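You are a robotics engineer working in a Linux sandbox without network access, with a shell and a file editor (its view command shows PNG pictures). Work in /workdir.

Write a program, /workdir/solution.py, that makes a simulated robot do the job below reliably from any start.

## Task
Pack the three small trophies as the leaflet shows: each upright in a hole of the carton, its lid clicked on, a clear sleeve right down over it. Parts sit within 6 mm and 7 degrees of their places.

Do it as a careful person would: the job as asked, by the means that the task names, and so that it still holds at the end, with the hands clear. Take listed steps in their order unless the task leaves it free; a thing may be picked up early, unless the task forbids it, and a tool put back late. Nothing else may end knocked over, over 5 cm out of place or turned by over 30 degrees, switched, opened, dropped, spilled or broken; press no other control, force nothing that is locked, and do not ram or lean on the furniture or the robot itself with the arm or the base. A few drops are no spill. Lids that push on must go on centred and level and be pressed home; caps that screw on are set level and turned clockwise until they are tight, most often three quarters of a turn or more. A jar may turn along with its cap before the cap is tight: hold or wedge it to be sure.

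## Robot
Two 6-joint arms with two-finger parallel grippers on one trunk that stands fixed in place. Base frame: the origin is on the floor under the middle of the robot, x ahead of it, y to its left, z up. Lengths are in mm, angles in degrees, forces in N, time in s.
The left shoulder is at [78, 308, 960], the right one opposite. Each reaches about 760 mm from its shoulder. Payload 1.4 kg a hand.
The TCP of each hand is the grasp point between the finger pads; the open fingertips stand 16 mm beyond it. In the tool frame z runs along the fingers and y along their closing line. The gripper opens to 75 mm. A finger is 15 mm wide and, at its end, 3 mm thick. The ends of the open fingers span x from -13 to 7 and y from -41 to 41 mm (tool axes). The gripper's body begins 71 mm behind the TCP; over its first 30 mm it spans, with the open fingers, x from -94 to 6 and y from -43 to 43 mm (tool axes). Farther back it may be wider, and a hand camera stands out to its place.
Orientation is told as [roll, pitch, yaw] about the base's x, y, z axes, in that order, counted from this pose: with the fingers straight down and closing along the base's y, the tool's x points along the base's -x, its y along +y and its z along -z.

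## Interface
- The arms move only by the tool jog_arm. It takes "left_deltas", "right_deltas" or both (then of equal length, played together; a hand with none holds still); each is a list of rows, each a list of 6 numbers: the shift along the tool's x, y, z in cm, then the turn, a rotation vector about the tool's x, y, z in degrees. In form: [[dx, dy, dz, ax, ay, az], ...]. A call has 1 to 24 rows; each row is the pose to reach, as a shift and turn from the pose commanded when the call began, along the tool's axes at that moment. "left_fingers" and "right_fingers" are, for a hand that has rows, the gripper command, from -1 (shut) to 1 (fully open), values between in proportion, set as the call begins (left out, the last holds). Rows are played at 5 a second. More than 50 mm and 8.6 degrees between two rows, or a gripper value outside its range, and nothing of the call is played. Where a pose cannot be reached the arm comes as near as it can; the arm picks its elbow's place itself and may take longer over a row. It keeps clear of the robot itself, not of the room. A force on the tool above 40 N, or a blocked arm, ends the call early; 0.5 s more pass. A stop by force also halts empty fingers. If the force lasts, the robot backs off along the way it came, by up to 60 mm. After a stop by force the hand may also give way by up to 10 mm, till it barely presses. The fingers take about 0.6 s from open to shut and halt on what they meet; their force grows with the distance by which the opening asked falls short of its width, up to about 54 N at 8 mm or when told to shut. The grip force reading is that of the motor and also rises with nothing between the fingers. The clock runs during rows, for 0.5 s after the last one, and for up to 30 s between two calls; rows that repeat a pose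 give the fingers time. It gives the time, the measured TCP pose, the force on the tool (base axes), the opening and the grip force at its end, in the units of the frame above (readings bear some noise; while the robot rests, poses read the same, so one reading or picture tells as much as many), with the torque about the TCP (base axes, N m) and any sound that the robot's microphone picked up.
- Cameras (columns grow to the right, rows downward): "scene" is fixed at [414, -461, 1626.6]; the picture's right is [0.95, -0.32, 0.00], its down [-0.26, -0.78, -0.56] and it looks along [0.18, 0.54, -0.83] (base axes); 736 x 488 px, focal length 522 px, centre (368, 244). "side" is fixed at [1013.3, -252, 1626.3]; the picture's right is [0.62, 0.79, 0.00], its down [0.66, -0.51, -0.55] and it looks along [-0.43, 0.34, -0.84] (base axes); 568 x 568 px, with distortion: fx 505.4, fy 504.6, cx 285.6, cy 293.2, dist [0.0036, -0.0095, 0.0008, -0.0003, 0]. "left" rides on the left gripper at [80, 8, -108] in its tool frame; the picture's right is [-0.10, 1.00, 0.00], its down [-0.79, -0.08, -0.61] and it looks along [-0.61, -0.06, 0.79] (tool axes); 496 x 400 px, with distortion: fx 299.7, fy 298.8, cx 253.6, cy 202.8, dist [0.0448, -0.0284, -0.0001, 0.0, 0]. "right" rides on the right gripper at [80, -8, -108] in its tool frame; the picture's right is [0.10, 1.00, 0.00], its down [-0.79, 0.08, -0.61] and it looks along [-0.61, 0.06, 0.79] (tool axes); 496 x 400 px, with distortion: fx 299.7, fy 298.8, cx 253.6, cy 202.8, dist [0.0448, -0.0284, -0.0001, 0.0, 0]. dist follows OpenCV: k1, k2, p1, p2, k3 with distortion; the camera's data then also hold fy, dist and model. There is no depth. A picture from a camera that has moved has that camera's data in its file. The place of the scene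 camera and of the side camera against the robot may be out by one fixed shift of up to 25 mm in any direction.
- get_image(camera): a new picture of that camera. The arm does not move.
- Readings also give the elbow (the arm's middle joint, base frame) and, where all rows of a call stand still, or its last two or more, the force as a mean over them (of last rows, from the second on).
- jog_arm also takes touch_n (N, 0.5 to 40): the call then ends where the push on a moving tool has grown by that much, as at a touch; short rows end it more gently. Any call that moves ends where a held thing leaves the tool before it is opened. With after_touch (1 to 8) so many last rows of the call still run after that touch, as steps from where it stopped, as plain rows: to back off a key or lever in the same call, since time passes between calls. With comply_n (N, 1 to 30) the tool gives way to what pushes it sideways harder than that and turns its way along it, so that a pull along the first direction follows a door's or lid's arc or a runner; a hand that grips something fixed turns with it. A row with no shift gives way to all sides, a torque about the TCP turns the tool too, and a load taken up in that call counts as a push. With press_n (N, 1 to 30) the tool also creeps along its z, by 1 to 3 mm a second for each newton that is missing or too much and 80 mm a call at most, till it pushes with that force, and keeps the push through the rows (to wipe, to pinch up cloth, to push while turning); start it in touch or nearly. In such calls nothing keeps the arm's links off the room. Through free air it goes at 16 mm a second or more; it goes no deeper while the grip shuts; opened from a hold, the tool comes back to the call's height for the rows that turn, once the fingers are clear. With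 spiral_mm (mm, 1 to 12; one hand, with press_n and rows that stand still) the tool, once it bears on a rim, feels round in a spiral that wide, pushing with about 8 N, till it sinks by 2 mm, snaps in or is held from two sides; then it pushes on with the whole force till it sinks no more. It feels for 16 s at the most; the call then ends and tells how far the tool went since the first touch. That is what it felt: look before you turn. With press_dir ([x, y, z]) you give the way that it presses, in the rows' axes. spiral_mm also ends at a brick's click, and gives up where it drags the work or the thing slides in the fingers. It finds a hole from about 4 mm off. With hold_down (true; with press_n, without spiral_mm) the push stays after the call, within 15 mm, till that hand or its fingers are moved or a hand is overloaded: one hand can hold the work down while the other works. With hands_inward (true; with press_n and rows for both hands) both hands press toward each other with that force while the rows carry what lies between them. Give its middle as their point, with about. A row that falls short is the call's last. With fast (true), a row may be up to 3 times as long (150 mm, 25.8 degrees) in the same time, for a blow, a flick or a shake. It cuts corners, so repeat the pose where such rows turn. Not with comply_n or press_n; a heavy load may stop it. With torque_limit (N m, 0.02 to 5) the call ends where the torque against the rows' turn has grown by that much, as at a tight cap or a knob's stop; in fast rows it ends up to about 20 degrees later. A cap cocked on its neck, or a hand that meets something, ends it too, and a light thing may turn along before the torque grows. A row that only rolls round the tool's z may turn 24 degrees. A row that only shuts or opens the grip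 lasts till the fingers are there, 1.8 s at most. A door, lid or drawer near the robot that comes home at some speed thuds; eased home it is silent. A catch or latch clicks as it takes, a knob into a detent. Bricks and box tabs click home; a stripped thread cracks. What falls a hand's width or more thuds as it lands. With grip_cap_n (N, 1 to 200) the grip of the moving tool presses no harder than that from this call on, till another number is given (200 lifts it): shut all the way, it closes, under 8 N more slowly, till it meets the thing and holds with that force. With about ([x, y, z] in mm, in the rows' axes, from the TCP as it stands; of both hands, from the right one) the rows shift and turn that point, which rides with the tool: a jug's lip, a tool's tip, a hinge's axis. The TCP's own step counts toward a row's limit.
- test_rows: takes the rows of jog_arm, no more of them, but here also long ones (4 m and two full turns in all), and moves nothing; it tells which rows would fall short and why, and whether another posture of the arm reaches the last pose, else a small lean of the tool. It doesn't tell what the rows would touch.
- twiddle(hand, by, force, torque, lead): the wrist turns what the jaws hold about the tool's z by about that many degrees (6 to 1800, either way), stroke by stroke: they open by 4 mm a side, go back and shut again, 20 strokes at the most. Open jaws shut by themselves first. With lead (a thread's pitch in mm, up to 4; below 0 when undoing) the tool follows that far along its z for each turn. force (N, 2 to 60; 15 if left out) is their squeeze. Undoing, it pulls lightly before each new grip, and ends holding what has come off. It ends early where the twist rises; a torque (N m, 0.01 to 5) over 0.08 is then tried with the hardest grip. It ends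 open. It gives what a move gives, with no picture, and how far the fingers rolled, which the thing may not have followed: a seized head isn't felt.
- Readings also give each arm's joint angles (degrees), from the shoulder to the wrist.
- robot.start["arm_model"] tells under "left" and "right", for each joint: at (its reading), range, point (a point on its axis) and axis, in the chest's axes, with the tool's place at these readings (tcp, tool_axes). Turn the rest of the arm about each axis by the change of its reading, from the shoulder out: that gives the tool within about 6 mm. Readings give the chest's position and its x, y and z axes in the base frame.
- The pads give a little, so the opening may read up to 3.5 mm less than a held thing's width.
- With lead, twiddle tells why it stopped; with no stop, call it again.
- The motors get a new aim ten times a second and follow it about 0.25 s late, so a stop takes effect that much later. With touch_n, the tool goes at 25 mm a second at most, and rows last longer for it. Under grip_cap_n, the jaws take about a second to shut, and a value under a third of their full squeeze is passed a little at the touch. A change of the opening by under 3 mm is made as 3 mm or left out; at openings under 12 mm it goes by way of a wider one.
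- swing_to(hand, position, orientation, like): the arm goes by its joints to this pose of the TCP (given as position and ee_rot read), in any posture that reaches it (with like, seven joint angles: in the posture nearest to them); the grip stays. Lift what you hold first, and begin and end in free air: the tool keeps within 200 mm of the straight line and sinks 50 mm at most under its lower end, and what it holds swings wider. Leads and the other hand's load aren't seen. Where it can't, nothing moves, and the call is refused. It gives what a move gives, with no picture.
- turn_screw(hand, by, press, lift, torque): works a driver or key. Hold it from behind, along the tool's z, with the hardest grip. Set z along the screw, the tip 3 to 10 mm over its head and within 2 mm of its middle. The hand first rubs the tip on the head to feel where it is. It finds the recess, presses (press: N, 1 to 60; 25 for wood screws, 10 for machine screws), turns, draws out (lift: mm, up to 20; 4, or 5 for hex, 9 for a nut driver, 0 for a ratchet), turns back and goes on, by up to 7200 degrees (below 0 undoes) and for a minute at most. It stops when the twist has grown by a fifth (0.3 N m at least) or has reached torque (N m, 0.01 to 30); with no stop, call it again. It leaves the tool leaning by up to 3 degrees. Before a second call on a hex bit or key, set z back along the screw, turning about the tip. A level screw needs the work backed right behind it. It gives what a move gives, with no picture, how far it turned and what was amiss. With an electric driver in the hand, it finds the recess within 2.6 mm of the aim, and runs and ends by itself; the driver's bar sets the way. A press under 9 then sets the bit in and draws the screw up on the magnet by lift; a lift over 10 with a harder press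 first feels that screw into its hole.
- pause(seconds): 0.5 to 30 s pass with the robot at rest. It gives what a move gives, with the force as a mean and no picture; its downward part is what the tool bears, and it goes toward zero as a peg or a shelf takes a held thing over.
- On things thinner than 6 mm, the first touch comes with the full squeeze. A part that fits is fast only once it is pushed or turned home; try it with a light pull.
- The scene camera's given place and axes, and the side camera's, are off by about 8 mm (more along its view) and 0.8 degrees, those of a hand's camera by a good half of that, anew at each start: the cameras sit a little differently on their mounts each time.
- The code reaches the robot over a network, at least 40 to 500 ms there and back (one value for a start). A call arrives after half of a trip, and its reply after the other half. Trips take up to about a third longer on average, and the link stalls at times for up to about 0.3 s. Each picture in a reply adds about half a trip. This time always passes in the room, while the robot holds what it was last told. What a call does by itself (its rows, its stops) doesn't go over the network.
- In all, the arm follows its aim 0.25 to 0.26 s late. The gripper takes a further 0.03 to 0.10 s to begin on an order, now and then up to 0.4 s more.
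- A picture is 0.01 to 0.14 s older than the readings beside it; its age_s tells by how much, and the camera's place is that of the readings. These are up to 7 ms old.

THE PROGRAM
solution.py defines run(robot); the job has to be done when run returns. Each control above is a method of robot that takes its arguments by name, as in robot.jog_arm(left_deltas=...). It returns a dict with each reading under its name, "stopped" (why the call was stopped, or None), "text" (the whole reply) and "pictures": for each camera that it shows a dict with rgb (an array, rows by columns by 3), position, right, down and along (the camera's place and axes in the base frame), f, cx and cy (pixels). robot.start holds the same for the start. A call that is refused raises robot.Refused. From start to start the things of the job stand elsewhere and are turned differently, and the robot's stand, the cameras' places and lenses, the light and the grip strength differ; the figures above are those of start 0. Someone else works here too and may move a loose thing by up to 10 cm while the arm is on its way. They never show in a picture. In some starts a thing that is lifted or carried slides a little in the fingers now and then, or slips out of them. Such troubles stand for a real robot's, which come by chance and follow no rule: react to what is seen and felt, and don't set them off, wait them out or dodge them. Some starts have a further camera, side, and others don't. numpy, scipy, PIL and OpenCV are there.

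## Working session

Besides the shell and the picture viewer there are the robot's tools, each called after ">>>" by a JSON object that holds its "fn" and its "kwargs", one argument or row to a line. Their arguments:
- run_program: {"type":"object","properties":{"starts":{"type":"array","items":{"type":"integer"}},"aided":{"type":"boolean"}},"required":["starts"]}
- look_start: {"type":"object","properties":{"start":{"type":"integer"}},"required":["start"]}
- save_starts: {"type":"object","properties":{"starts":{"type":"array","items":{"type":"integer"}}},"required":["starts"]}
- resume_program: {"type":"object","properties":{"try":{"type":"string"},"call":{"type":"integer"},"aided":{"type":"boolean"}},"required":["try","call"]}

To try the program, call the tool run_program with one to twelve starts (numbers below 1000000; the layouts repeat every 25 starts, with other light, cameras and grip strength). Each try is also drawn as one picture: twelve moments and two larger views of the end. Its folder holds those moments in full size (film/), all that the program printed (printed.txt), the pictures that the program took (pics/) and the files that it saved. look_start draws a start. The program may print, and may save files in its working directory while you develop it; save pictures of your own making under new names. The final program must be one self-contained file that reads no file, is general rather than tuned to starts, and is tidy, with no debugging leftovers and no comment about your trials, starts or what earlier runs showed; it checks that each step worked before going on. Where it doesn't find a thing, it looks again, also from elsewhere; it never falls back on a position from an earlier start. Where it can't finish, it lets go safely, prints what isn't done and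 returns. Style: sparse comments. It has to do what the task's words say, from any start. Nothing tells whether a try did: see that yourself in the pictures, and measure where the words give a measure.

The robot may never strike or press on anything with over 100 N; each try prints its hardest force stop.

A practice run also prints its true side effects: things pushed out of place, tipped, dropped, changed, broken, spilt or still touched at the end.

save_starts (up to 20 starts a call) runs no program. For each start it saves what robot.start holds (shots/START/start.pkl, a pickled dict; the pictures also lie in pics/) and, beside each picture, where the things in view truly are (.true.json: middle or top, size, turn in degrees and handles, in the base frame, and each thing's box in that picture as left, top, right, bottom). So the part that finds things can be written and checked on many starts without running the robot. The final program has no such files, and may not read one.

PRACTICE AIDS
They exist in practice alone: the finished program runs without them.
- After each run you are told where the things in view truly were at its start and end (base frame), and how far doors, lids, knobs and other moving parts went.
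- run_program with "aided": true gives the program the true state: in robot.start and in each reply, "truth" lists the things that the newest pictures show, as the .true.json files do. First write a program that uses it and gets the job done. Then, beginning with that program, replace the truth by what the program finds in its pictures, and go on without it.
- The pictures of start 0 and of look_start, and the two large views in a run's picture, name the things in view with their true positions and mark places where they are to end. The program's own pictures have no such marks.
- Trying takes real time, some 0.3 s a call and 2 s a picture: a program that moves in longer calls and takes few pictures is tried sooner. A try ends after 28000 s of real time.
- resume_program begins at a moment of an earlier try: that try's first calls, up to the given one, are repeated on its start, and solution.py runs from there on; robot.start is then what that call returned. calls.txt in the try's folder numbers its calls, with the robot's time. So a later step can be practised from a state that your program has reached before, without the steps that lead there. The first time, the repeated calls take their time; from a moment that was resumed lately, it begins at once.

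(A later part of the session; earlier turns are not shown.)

View /workdir/runs/043_start367/film.png

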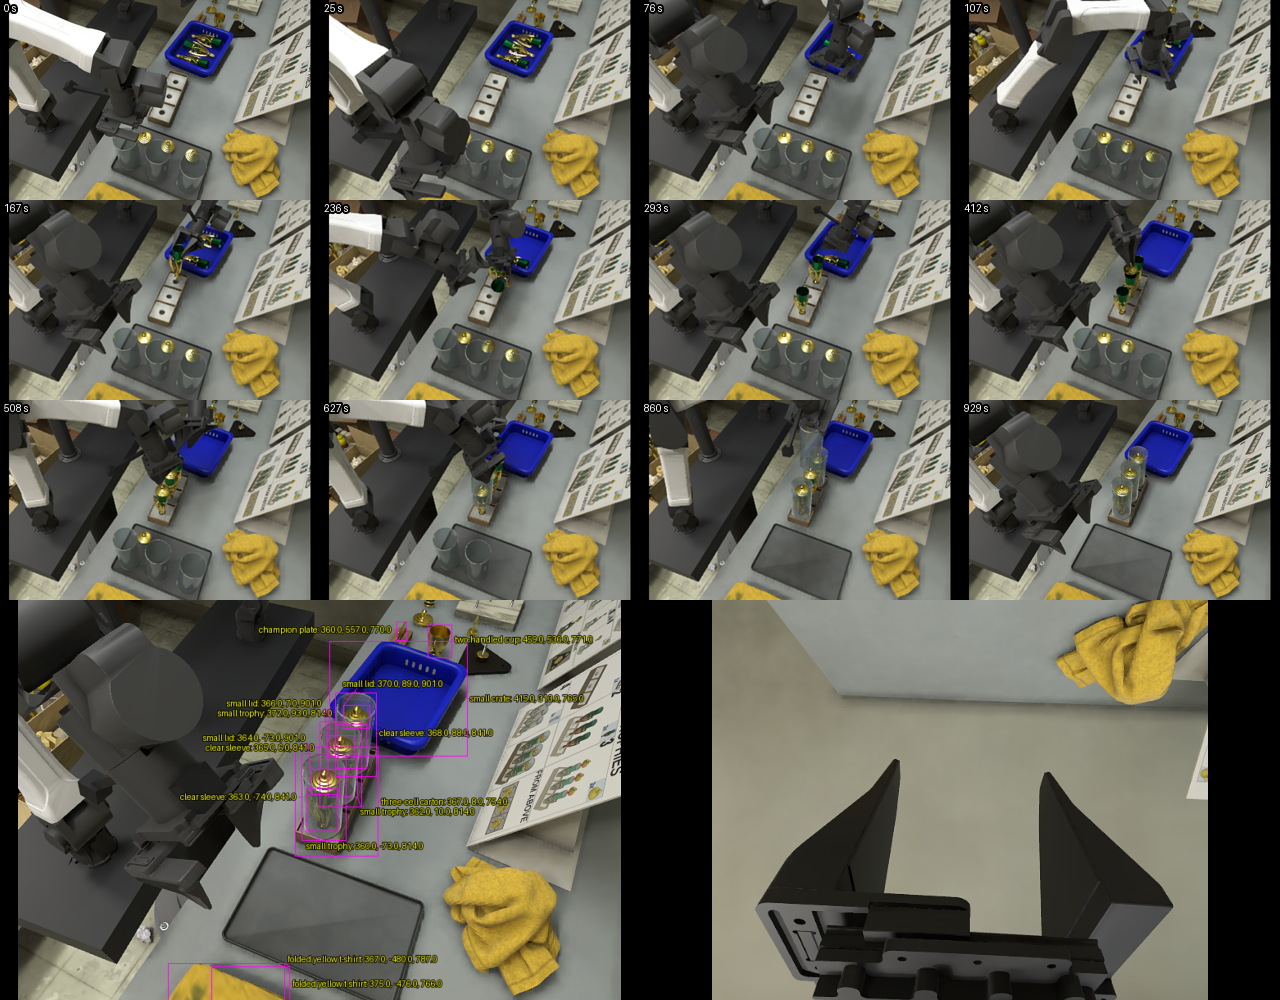

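>>> {"fn": "run_program", "kwargs": {
  "starts": [404,406,408,411,414,415,418,420,422]
}}

```text
start 404: the program ran to its end; ended at 914 s after 580 calls; force stops 0; side effects: none; picture: runs/047_start404/film.png
truly, at the start (base frame, mm): three-cell carton middle [493.0, -61.0, 761.0], turned -99.0 degrees; small trophy middle [541.0, 326.0, 771.0], turned 169.0 degrees; clear sleeve middle [443.0, -336.0, 826.0], turned -77.0 degrees; small trophy middle [540.0, 245.0, 771.0], turned 6.0 degrees; clear sleeve middle [551.0, -348.0, 826.0], turned -91.0 degrees; small trophy middle [534.0, 163.0, 771.0], turned -174.0 degrees; clear sleeve middle [654.0, -365.0, 826.0], turned -112.0 degrees; small lid middle [463.0, -254.0, 765.0], turned -91.0 degrees; small lid middle [553.0, -256.0, 765.0], turned -91.0 degrees; small lid middle [643.0, -258.0, 765.0], turned -91.0 degrees; champion plate middle [447.0, 477.0, 777.0], turned -91.0 degrees; slotted block middle [447.0, 477.0, 756.0], turned -91.0 degrees; two-handled cup middle [546.0, 466.0, 778.0], turned -91.0 degrees; small crate middle [539.0, 244.0, 772.0], turned -92.0 degrees; sleeve tray middle [552.0, -308.0, 748.0], turned -91.0 degrees; knobbed lid middle [473.0, 597.0, 761.0], turned -91.0 degrees
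truly, at the end (base frame, mm): three-cell carton middle [415.0, -55.0, 761.0], turned -98.0 degrees; small trophy middle [422.0, 25.0, 820.0], turned -170.0 degrees; clear sleeve middle [403.0, -135.0, 848.0], turned -49.0 degrees; small trophy middle [416.0, -50.0, 820.0], turned 71.0 degrees; clear sleeve middle [423.0, 25.0, 848.0], turned -42.0 degrees; small trophy middle [398.0, -134.0, 820.0], turned 172.0 degrees; clear sleeve middle [412.0, -55.0, 848.0], turned -35.0 degrees; small lid middle [415.0, -55.0, 907.0], turned -42.0 degrees; small lid middle [402.0, -135.0, 907.0], turned -50.0 degrees; small lid middle [426.0, 26.0, 907.0], turned -33.0 degrees; champion plate middle [447.0, 477.0, 777.0], turned -91.0 degrees; slotted block middle [447.0, 477.0, 756.0], turned -91.0 degrees; two-handled cup middle [546.0, 466.0, 778.0], turned -91.0 degrees; small crate middle [539.0, 245.0, 772.0], turned -92.0 degrees; folded yellow t-shirt middle [548.0, -555.0, 794.0], turned -91.0 degrees; sleeve tray middle [552.0, -308.0, 748.0], turned -91.0 degrees
Trying again: the carton is not where it was.
Trying again: no trophy can be reached.
All three trophies are packed.

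start 406: the program ran to its end; ended at 800 s after 564 calls; force stops 0; side effects: none; picture: runs/047_start406/film.png
truly, at the start (base frame, mm): three-cell carton middle [558.0, -16.0, 767.0], turned -88.0 degrees; small trophy middle [608.0, 368.0, 777.0], turned 178.0 degrees; clear sleeve middle [566.0, -304.0, 832.0], turned -85.0 degrees; small trophy middle [620.0, 288.0, 777.0], turned 15.0 degrees; clear sleeve middle [668.0, -295.0, 832.0], turned -85.0 degrees; small trophy middle [626.0, 206.0, 777.0], turned -165.0 degrees; clear sleeve middle [769.0, -286.0, 832.0], turned -85.0 degrees; small lid middle [570.0, -211.0, 771.0], turned -85.0 degrees; small lid middle [660.0, -203.0, 771.0], turned -85.0 degrees; small lid middle [750.0, -196.0, 771.0], turned -85.0 degrees; champion plate middle [500.0, 523.0, 783.0], turned -88.0 degrees; slotted block middle [500.0, 523.0, 762.0], turned -88.0 degrees; two-handled cup middle [600.0, 517.0, 784.0], turned -88.0 degrees; knobbed lid middle [520.0, 644.0, 767.0], turned -88.0 degrees; small crate middle [618.0, 287.0, 778.0], turned -84.0 degrees; sleeve tray middle [664.0, -255.0, 754.0], turned -85.0 degrees
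truly, at the end (base frame, mm): three-cell carton middle [559.0, -16.0, 767.0], turned -88.0 degrees; small trophy middle [557.0, -94.0, 826.0], turned 138.0 degrees; clear sleeve middle [559.0, -97.0, 854.0], turned -65.0 degrees; small trophy middle [557.0, 69.0, 826.0], turned 89.0 degrees; clear sleeve middle [556.0, 66.0, 854.0], turned -57.0 degrees; small trophy middle [555.0, -13.0, 826.0], turned 136.0 degrees; clear sleeve middle [557.0, -17.0, 854.0], turned -85.0 degrees; small lid middle [561.0, -97.0, 913.0], turned -60.0 degrees; small lid middle [557.0, 65.0, 913.0], turned -48.0 degrees; small lid middle [558.0, -16.0, 913.0], turned -41.0 degrees; champion plate middle [500.0, 523.0, 783.0], turned -88.0 degrees; slotted block middle [500.0, 523.0, 762.0], turned -88.0 degrees; small crate middle [618.0, 287.0, 778.0], turned -84.0 degrees; two-handled cup middle [600.0, 517.0, 784.0], turned -88.0 degrees; folded yellow t-shirt middle [654.0, -503.0, 800.0], turned -88.0 degrees
Trying again: the lid is not where it was.
All three trophies are packed.

start 408: the program ran to its end; ended at 770 s after 547 calls; force stops 0; side effects: none; picture: runs/047_start408/film.png
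truly, at the start (base frame, mm): three-cell carton middle [550.0, -56.0, 763.0], turned -90.0 degrees; small trophy middle [594.0, 325.0, 773.0], turned 165.0 degrees; clear sleeve middle [538.0, -333.0, 828.0], turned -90.0 degrees; small trophy middle [587.0, 245.0, 773.0], turned 2.0 degrees; clear sleeve middle [640.0, -333.0, 828.0], turned -90.0 degrees; small trophy middle [575.0, 164.0, 773.0], turned -178.0 degrees; clear sleeve middle [742.0, -333.0, 828.0], turned -90.0 degrees; small lid middle [550.0, -241.0, 767.0], turned -90.0 degrees; small lid middle [640.0, -241.0, 767.0], turned -90.0 degrees; small lid middle [730.0, -241.0, 767.0], turned -90.0 degrees; sleeve tray middle [640.0, -293.0, 750.0], turned -90.0 degrees; folded yellow t-shirt middle [601.0, -547.0, 796.0], turned -90.0 degrees; folded yellow t-shirt middle [609.0, -541.0, 774.0], turned -89.0 degrees; folded yellow t-shirt middle [601.0, -550.0, 754.0], turned -91.0 degrees; small crate middle [586.0, 245.0, 774.0], turned -96.0 degrees
truly, at the end (base frame, mm): three-cell carton middle [546.0, -56.0, 763.0], turned -90.0 degrees; small trophy middle [541.0, -136.0, 822.0], turned 161.0 degrees; clear sleeve middle [544.0, -136.0, 850.0], turned -67.0 degrees; small trophy middle [547.0, 30.0, 822.0], turned 82.0 degrees; clear sleeve middle [546.0, 25.0, 850.0], turned -62.0 degrees; small trophy middle [542.0, -53.0, 822.0], turned 140.0 degrees; clear sleeve middle [547.0, -56.0, 850.0], turned -83.0 degrees; small lid middle [546.0, -56.0, 909.0], turned -52.0 degrees; small lid middle [546.0, -137.0, 909.0], turned -66.0 degrees; small lid middle [546.0, 25.0, 909.0], turned -50.0 degrees; champion plate middle [483.0, 483.0, 779.0], turned -90.0 degrees; slotted block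 middle [483.0, 483.0, 758.0], turned -90.0 degrees; two-handled cup middle [583.0, 474.0, 780.0], turned -90.0 degrees; small crate middle [586.0, 245.0, 774.0], turned -96.0 degrees; folded yellow t-shirt middle [601.0, -547.0, 796.0], turned -90.0 degrees; knobbed lid middle [508.0, 603.0, 763.0], turned -90.0 degrees
All three trophies are packed.

start 411: the program ran to its end; ended at 911 s after 675 calls; force stops 0; side effects: none; picture: runs/047_start411/film.png
truly, at the start (base frame, mm): three-cell carton middle [554.0, -51.0, 768.0], turned -88.0 degrees; small trophy middle [605.0, 335.0, 778.0], turned 168.0 degrees; clear sleeve middle [480.0, -327.0, 833.0], turned -93.0 degrees; small trophy middle [603.0, 254.0, 778.0], turned 5.0 degrees; clear sleeve middle [582.0, -333.0, 833.0], turned -93.0 degrees; small trophy middle [596.0, 173.0, 778.0], turned -175.0 degrees; clear sleeve middle [684.0, -339.0, 833.0], turned -93.0 degrees; small lid middle [497.0, -236.0, 772.0], turned -93.0 degrees; small lid middle [587.0, -241.0, 772.0], turned -93.0 degrees; small lid middle [677.0, -246.0, 772.0], turned -93.0 degrees; sleeve tray middle [584.0, -293.0, 755.0], turned -93.0 degrees; small crate middle [601.0, 254.0, 779.0], turned -93.0 degrees
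truly, at the end (base frame, mm): three-cell carton middle [553.0, -51.0, 768.0], turned -88.0 degrees; small trophy middle [552.0, -129.0, 828.0], turned 147.0 degrees; clear sleeve middle [556.0, -131.0, 855.0], turned -71.0 degrees; small trophy middle [551.0, 35.0, 828.0], turned 82.0 degrees; clear sleeve middle [551.0, 33.0, 855.0], turned -58.0 degrees; small trophy middle [549.0, -48.0, 828.0], turned 145.0 degrees; clear sleeve middle [552.0, -50.0, 855.0], turned -92.0 degrees; small lid middle [551.0, 30.0, 915.0], turned -67.0 degrees; small lid middle [556.0, -131.0, 915.0], turned -63.0 degrees; small lid middle [553.0, -51.0, 915.0], turned -49.0 degrees; champion plate middle [505.0, 497.0, 784.0], turned -92.0 degrees; slotted block middle [505.0, 497.0, 764.0], turned -92.0 degrees; folded yellow t-shirt middle [590.0, -537.0, 801.0], turned -92.0 degrees; sleeve tray middle [584.0, -293.0, 755.0], turned -93.0 degrees; two-handled cup middle [605.0, 484.0, 785.0], turned -92.0 degrees; small crate middle [601.0, 254.0, 779.0], turned -93.0 degrees
Trying again: the sleeve does not go right down.
All three trophies are packed.

start 414: the program ran to its end; ended at 957 s after 598 calls; force stops 0; side effects: none; picture: runs/047_start414/film.png
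truly, at the start (base frame, mm): three-cell carton middle [461.0, -52.0, 757.0], turned -96.0 degrees; small trophy middle [511.0, 322.0, 767.0], turned 165.0 degrees; clear sleeve middle [383.0, -327.0, 822.0], turned -98.0 degrees; small trophy middle [505.0, 241.0, 767.0], turned 3.0 degrees; clear sleeve middle [484.0, -341.0, 822.0], turned -98.0 degrees; small trophy middle [494.0, 160.0, 767.0], turned -177.0 degrees; clear sleeve middle [585.0, -356.0, 822.0], turned -98.0 degrees; small lid middle [408.0, -237.0, 761.0], turned -98.0 degrees; small lid middle [497.0, -250.0, 761.0], turned -98.0 degrees; small lid middle [586.0, -263.0, 761.0], turned -98.0 degrees; champion plate middle [441.0, 491.0, 773.0], turned -95.0 degrees; slotted block middle [441.0, 491.0, 753.0], turned -95.0 degrees; sleeve tray middle [489.0, -302.0, 744.0], turned -98.0 degrees; small crate middle [503.0, 241.0, 768.0], turned -96.0 degrees; folded yellow t-shirt middle [472.0, -546.0, 790.0], turned -95.0 degrees; two-handled cup middle [540.0, 473.0, 774.0], turned -95.0 degrees
truly, at the end (base frame, mm): three-cell carton middle [462.0, -52.0, 757.0], turned -96.0 degrees; small trophy middle [448.0, -131.0, 817.0], turned 166.0 degrees; clear sleeve middle [452.0, -133.0, 844.0], turned -70.0 degrees; small trophy middle [471.0, 34.0, 817.0], turned 83.0 degrees; clear sleeve middle [470.0, 29.0, 844.0], turned -54.0 degrees; small trophy middle [457.0, -52.0, 817.0], turned 176.0 degrees; clear sleeve middle [459.0, -53.0, 844.0], turned -19.0 degrees; small lid middle [453.0, -132.0, 904.0], turned -83.0 degrees; small lid middle [470.0, 29.0, 904.0], turned -40.0 degrees; small lid middle [462.0, -52.0, 904.0], turned -53.0 degrees; champion plate middle [441.0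, 491.0, 773.0], turned -95.0 degrees; folded yellow t-shirt middle [472.0, -546.0, 790.0], turned -95.0 degrees; slotted block middle [441.0, 491.0, 753.0], turned -95.0 degrees; small crate middle [503.0, 241.0, 768.0], turned -96.0 degrees; sleeve tray middle [489.0, -302.0, 744.0], turned -98.0 degrees; two-handled cup middle [540.0, 473.0, 774.0], turned -95.0 degrees
Trying again: the lid is not where it was.
Trying again: no free way for the left arm.
All three trophies are packed.

start 415: the program ran to its end; ended at 884 s after 504 calls; force stops 0; side effects: none; picture: runs/047_start415/film.png
truly, at the start (base frame, mm): three-cell carton middle [416.0, 23.0, 751.0], turned -89.0 degrees; small trophy middle [425.0, 398.0, 761.0], turned 171.0 degrees; clear sleeve middle [381.0, -256.0, 816.0], turned -94.0 degrees; small trophy middle [427.0, 317.0, 761.0], turned 8.0 degrees; clear sleeve middle [483.0, -263.0, 816.0], turned -94.0 degrees; small trophy middle [423.0, 236.0, 761.0], turned -172.0 degrees; clear sleeve middle [584.0, -270.0, 816.0], turned -94.0 degrees; small lid middle [399.0, -165.0, 755.0], turned -94.0 degrees; small lid middle [489.0, -171.0, 755.0], turned -94.0 degrees; small lid middle [579.0, -177.0, 755.0], turned -94.0 degrees; small crate middle [426.0, 317.0, 762.0], turned -91.0 degrees; champion plate middle [339.0, 561.0, 767.0], turned -89.0 degrees; slotted block middle [339.0, 561.0, 746.0], turned -89.0 degrees; two-handled cup middle [439.0, 554.0, 768.0], turned -89.0 degrees; sleeve tray middle [485.0, -223.0, 738.0], turned -94.0 degrees; folded yellow t-shirt middle [478.0, -467.0, 784.0], turned -89.0 degrees
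truly, at the end (base frame, mm): three-cell carton middle [416.0, 23.0, 751.0], turned -88.0 degrees; small trophy middle [414.0, -57.0, 810.0], turned 169.0 degrees; clear sleeve middle [416.0, -59.0, 838.0], turned -68.0 degrees; small trophy middle [414.0, 109.0, 810.0], turned 87.0 degrees; clear sleeve middle [411.0, 103.0, 838.0], turned -56.0 degrees; small trophy middle [411.0, 23.0, 810.0], turned 176.0 degrees; clear sleeve middle [413.0, 21.0, 838.0], turned -20.0 degrees; small lid middle [413.0, 104.0, 898.0], turned -78.0 degrees; small lid middle [418.0, -58.0, 898.0], turned -41.0 degrees; small lid middle [414.0, 21.0, 898.0], turned -43.0 degrees; small crate middle [426.0, 317.0, 762.0], turned -91.0 degrees; folded yellow t-shirt middle [478.0, -467.0, 784.0], turned -89.0 degrees; folded yellow t-shirt middle [486.0, -461.0, 763.0], turned -87.0 degrees; champion plate middle [339.0, 561.0, 767.0], turned -89.0 degrees; two-handled cup middle [439.0, 554.0, 768.0], turned -89.0 degrees; folded yellow t-shirt middle [478.0, -469.0, 742.0], turned -90.0 degrees
All three trophies are packed.

start 418: the program ran to its end; ended at 1119 s after 731 calls; force stops 0; side effects: none; picture: runs/047_start418/film.png
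truly, at the start (base frame, mm): three-cell carton middle [435.0, -69.0, 758.0], turned -110.0 degrees; small trophy middle [473.0, 312.0, 768.0], turned 166.0 degrees; clear sleeve middle [368.0, -359.0, 823.0], turned -95.0 degrees; small trophy middle [468.0, 231.0, 768.0], turned 3.0 degrees; clear sleeve middle [470.0, -368.0, 823.0], turned -95.0 degrees; small trophy middle [457.0, 150.0, 768.0], turned -177.0 degrees; clear sleeve middle [572.0, -377.0, 823.0], turned -95.0 degrees; small lid middle [389.0, -268.0, 762.0], turned -95.0 degrees; small lid middle [478.0, -276.0, 762.0], turned -95.0 degrees; small lid middle [568.0, -285.0, 762.0], turned -95.0 degrees; champion plate middle [385.0, 467.0, 774.0], turned -93.0 degrees; slotted block middle [385.0, 467.0, 753.0], turned -93.0 degrees; small crate middle [466.0, 231.0, 769.0], turned -95.0 degrees; two-handled cup middle [484.0, 453.0, 775.0], turned -93.0 degrees; sleeve tray middle [474.0, -328.0, 745.0], turned -95.0 degrees; folded yellow t-shirt middle [454.0, -568.0, 791.0], turned -92.0 degrees
truly, at the end (base frame, mm): three-cell carton middle [434.0, -69.0, 758.0], turned -110.0 degrees; small trophy middle [402.0, -144.0, 817.0], turned 162.0 degrees; clear sleeve middle [407.0, -144.0, 845.0], turned -58.0 degrees; small trophy middle [463.0, 12.0, 817.0], turned 78.0 degrees; clear sleeve middle [459.0, 6.0, 845.0], turned -56.0 degrees; small trophy middle [429.0, -67.0, 817.0], turned 153.0 degrees; clear sleeve middle [431.0, -70.0, 845.0], turned -27.0 degrees; small lid middle [462.0, 7.0, 905.0], turned -34.0 degrees; small lid middle [406.0, -145.0, 905.0], turned -73.0 degrees; small lid middle [432.0, -70.0, 905.0], turned -58.0 degrees; champion plate middle [385.0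, 467.0, 774.0], turned -93.0 degrees; two-handled cup middle [484.0, 453.0, 775.0], turned -93.0 degrees; slotted block middle [385.0, 467.0, 753.0], turned -93.0 degrees; small crate middle [466.0, 231.0, 769.0], turned -95.0 degrees; sleeve tray middle [474.0, -328.0, 745.0], turned -95.0 degrees; folded yellow t-shirt middle [454.0, -568.0, 791.0], turned -92.0 degrees
Trying again: the carton is not where it was.
Trying again: the trophy is not where it was.
Trying again: the sleeve does not go home.
All three trophies are packed.

start 420: the program ran to its end; ended at 753 s after 536 calls; force stops 0; side effects: none; picture: runs/047_start420/film.png
truly, at the start (base frame, mm): three-cell carton middle [495.0, -123.0, 749.0], turned -105.0 degrees; small trophy middle [558.0, 265.0, 759.0], turned 170.0 degrees; clear sleeve middle [438.0, -386.0, 814.0], turned 87.0 degrees; small trophy middle [558.0, 184.0, 759.0], turned 7.0 degrees; clear sleeve middle [529.0, -417.0, 814.0], turned -100.0 degrees; small trophy middle [553.0, 103.0, 759.0], turned -173.0 degrees; clear sleeve middle [629.0, -434.0, 814.0], turned -100.0 degrees; small lid middle [455.0, -311.0, 753.0], turned -100.0 degrees; small lid middle [544.0, -326.0, 753.0], turned -100.0 degrees; small lid middle [633.0, -342.0, 753.0], turned -100.0 degrees; champion plate middle [502.0, 420.0, 765.0], turned -96.0 degrees; slotted block middle [502.0, 420.0, 745.0], turned -96.0 degrees; sleeve tray middle [535.0, -378.0, 736.0], turned -100.0 degrees; two-handled cup middle [600.0, 400.0, 766.0], turned -96.0 degrees; small crate middle [557.0, 184.0, 760.0], turned -92.0 degrees; knobbed lid middle [539.0, 537.0, 749.0], turned -96.0 degrees
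truly, at the end (base frame, mm): three-cell carton middle [495.0, -122.0, 749.0], turned -105.0 degrees; small trophy middle [470.0, -197.0, 809.0], turned 138.0 degrees; clear sleeve middle [473.0, -201.0, 836.0], turned 117.0 degrees; small trophy middle [517.0, -39.0, 809.0], turned 79.0 degrees; clear sleeve middle [492.0, -123.0, 836.0], turned -25.0 degrees; small trophy middle [490.0, -122.0, 809.0], turned 170.0 degrees; clear sleeve middle [515.0, -42.0, 836.0], turned -108.0 degrees; small lid middle [494.0, -123.0, 896.0], turned -34.0 degrees; small lid middle [473.0, -200.0, 896.0], turned -60.0 degrees; small lid middle [516.0, -44.0, 896.0], turned -44.0 degrees; champion plate middle [502.0, 420.0, 765.0], turned -96.0 degrees; slotted block middle [502.0, 420.0, 745.0], turned -96.0 degrees; two-handled cup middle [600.0, 400.0, 766.0], turned -96.0 degrees; sleeve tray middle [535.0, -378.0, 736.0], turned -100.0 degrees; small crate middle [557.0, 184.0, 760.0], turned -92.0 degrees; knobbed lid middle [539.0, 537.0, 749.0], turned -96.0 degrees
All three trophies are packed.

start 422: the program ran to its end; ended at 779 s after 563 calls; force stops 0; side effects: none; picture: runs/047_start422/film.png
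truly, at the start (base frame, mm): three-cell carton middle [369.0, 47.0, 754.0], turned -87.0 degrees; small trophy middle [404.0, 423.0, 764.0], turned 173.0 degrees; clear sleeve middle [384.0, -228.0, 819.0], turned -86.0 degrees; small trophy middle [409.0, 342.0, 764.0], turned 11.0 degrees; clear sleeve middle [486.0, -221.0, 819.0], turned -86.0 degrees; small trophy middle [410.0, 261.0, 764.0], turned -169.0 degrees; clear sleeve middle [587.0, -214.0, 819.0], turned -86.0 degrees; small lid middle [390.0, -135.0, 758.0], turned -86.0 degrees; small lid middle [480.0, -129.0, 758.0], turned -86.0 degrees; small lid middle [569.0, -123.0, 758.0], turned -86.0 degrees; sleeve tray middle [483.0, -181.0, 741.0], turned -86.0 degrees; folded yellow t-shirt middle [483.0, -438.0, 787.0], turned -86.0 degrees; folded yellow t-shirt middle [490.0, -432.0, 765.0], turned -85.0 degrees; folded yellow t-shirt middle [483.0, -441.0, 745.0], turned -88.0 degrees; small crate middle [408.0, 342.0, 765.0], turned -88.0 degrees
truly, at the end (base frame, mm): three-cell carton middle [369.0, 48.0, 754.0], turned -87.0 degrees; small trophy middle [368.0, -33.0, 813.0], turned 178.0 degrees; clear sleeve middle [371.0, -32.0, 841.0], turned -58.0 degrees; small trophy middle [366.0, 133.0, 813.0], turned 78.0 degrees; clear sleeve middle [363.0, 127.0, 841.0], turned -36.0 degrees; small trophy middle [365.0, 45.0, 813.0], turned -149.0 degrees; clear sleeve middle [367.0, 46.0, 841.0], turned -9.0 degrees; small lid middle [365.0, 128.0, 901.0], turned -13.0 degrees; small lid middle [369.0, 47.0, 901.0], turned -44.0 degrees; small lid middle [372.0, -33.0, 900.0], turned -84.0 degrees; small crate middle [408.0, 342.0, 765.0], turned -88.0 degrees; folded yellow t-shirt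 middle [483.0, -438.0, 787.0], turned -86.0 degrees; folded yellow t-shirt middle [490.0, -432.0, 765.0], turned -85.0 degrees; two-handled cup middle [406.0, 580.0, 771.0], turned -87.0 degrees; champion plate middle [305.0, 584.0, 770.0], turned -87.0 degrees; slotted block middle [305.0, 584.0, 749.0], turned -87.0 degrees
All three trophies are packed.
```

```bash
cd /workdir; md5sum solution.py runs/04[347]_*/solution.py | cut -c1-32 | sort | uniq -c; cat runs/04[347]_*/printed.txt | sort | uniq -c; echo "tries with a repeat: $(grep -l Trying runs/04[347]_*/printed.txt | wc -l)"; python3 - <<'EOF'
import glob
from PIL import Image, ImageDraw
rs=sorted(glob.glob('runs/047_*')); S=Image.new('RGB',(3*604,3*400))
for i,r in enumerate(rs):
    im=Image.open(r+'/film.png').convert('RGB').crop((18,600,622,1000)); ImageDraw.Draw(im).text((4,4),r[-3:],fill='white')
    S.paste(im,(604*(i%3),400*(i//3)))
S.save('/tmp/ends_047.png')
EOF
```

```text
     26 d50e679780b2fb0a3879f765340612e3
     25 All three trophies are packed.
      1 Trying again: a sleeve slipped from the right hand.
      1 Trying again: no free way for the left arm.
      2 Trying again: no trophy can be reached.
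      4 Trying again: the carton is not where it was.
      2 Trying again: the left arm was held up.
      2 Trying again: the lid is not where it was.
      2 Trying again: the sleeve does not go home.
      2 Trying again: the sleeve does not go right down.
      1 Trying again: the trophy is not where it was.
tries with a repeat: 11
```

View /tmp/ends_047.png

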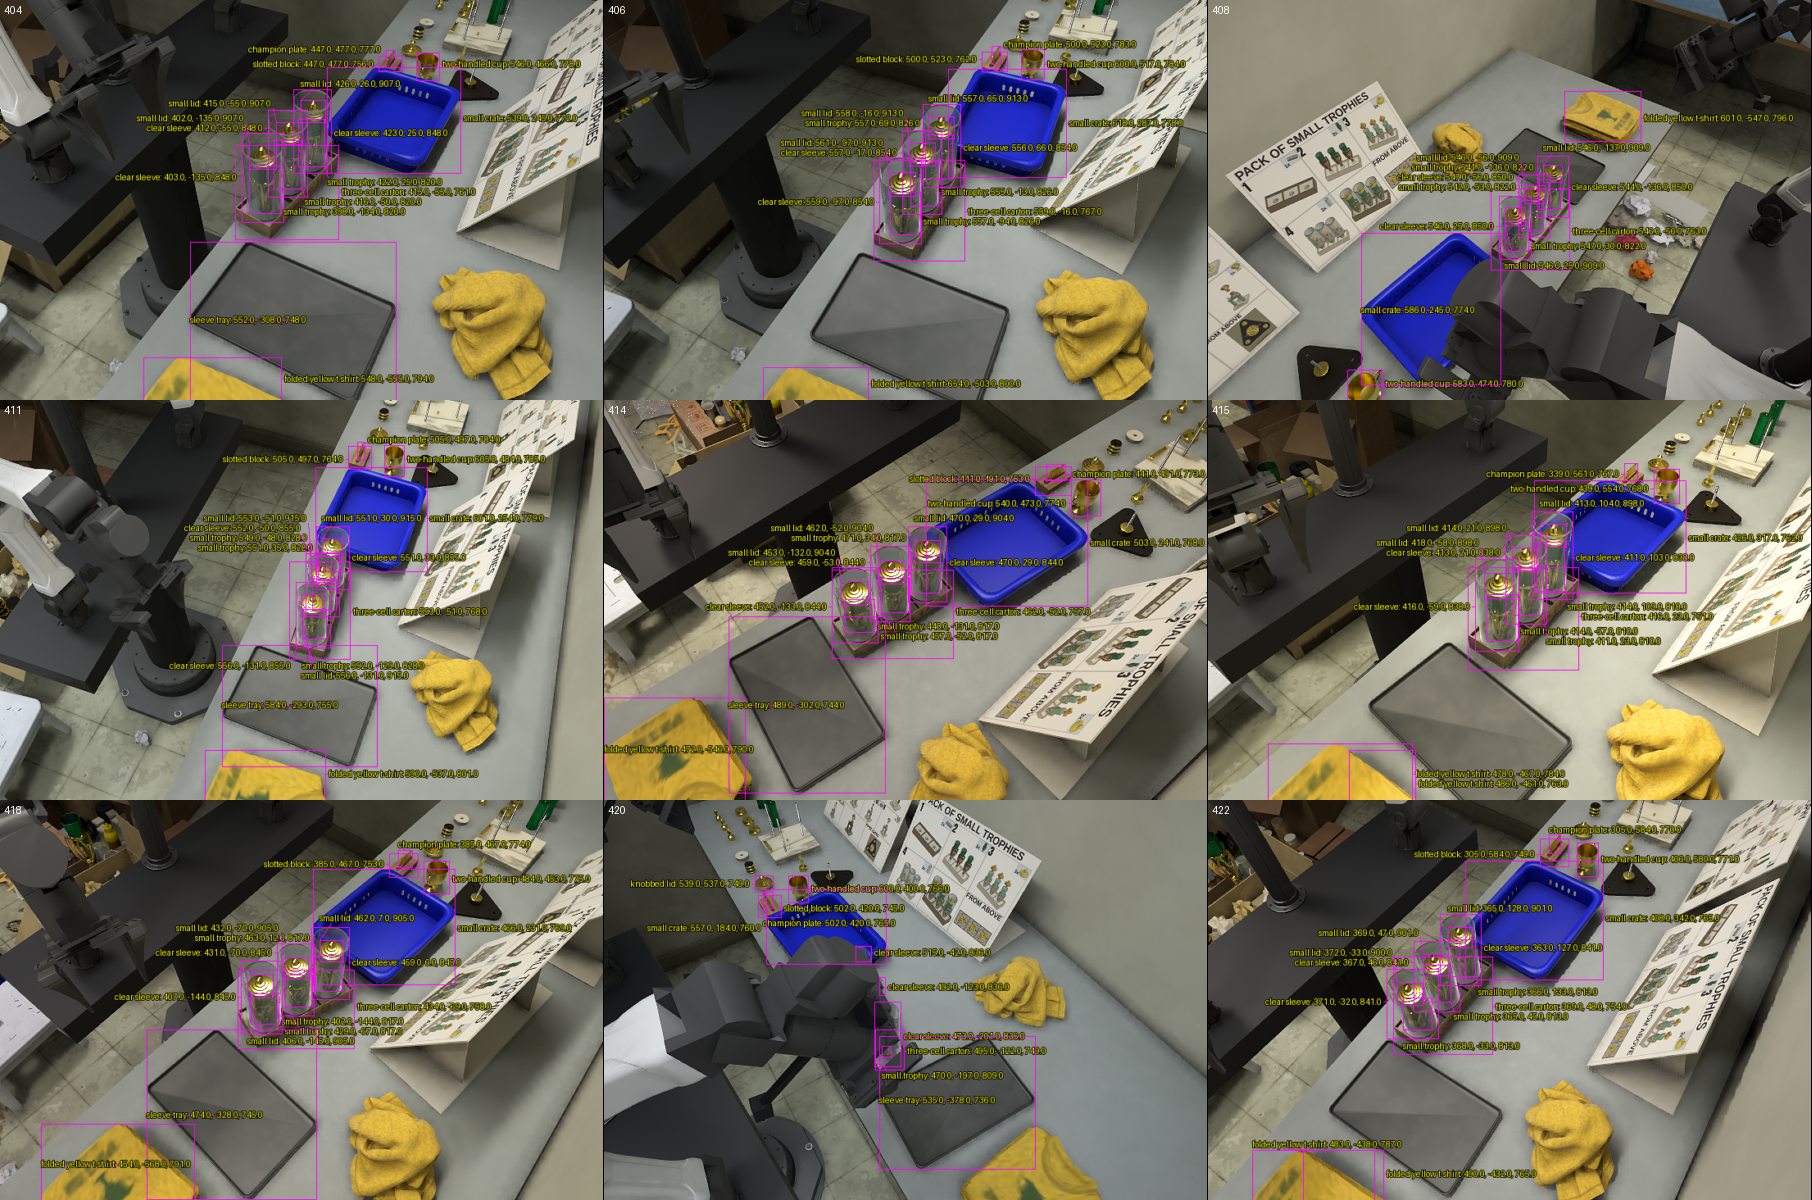

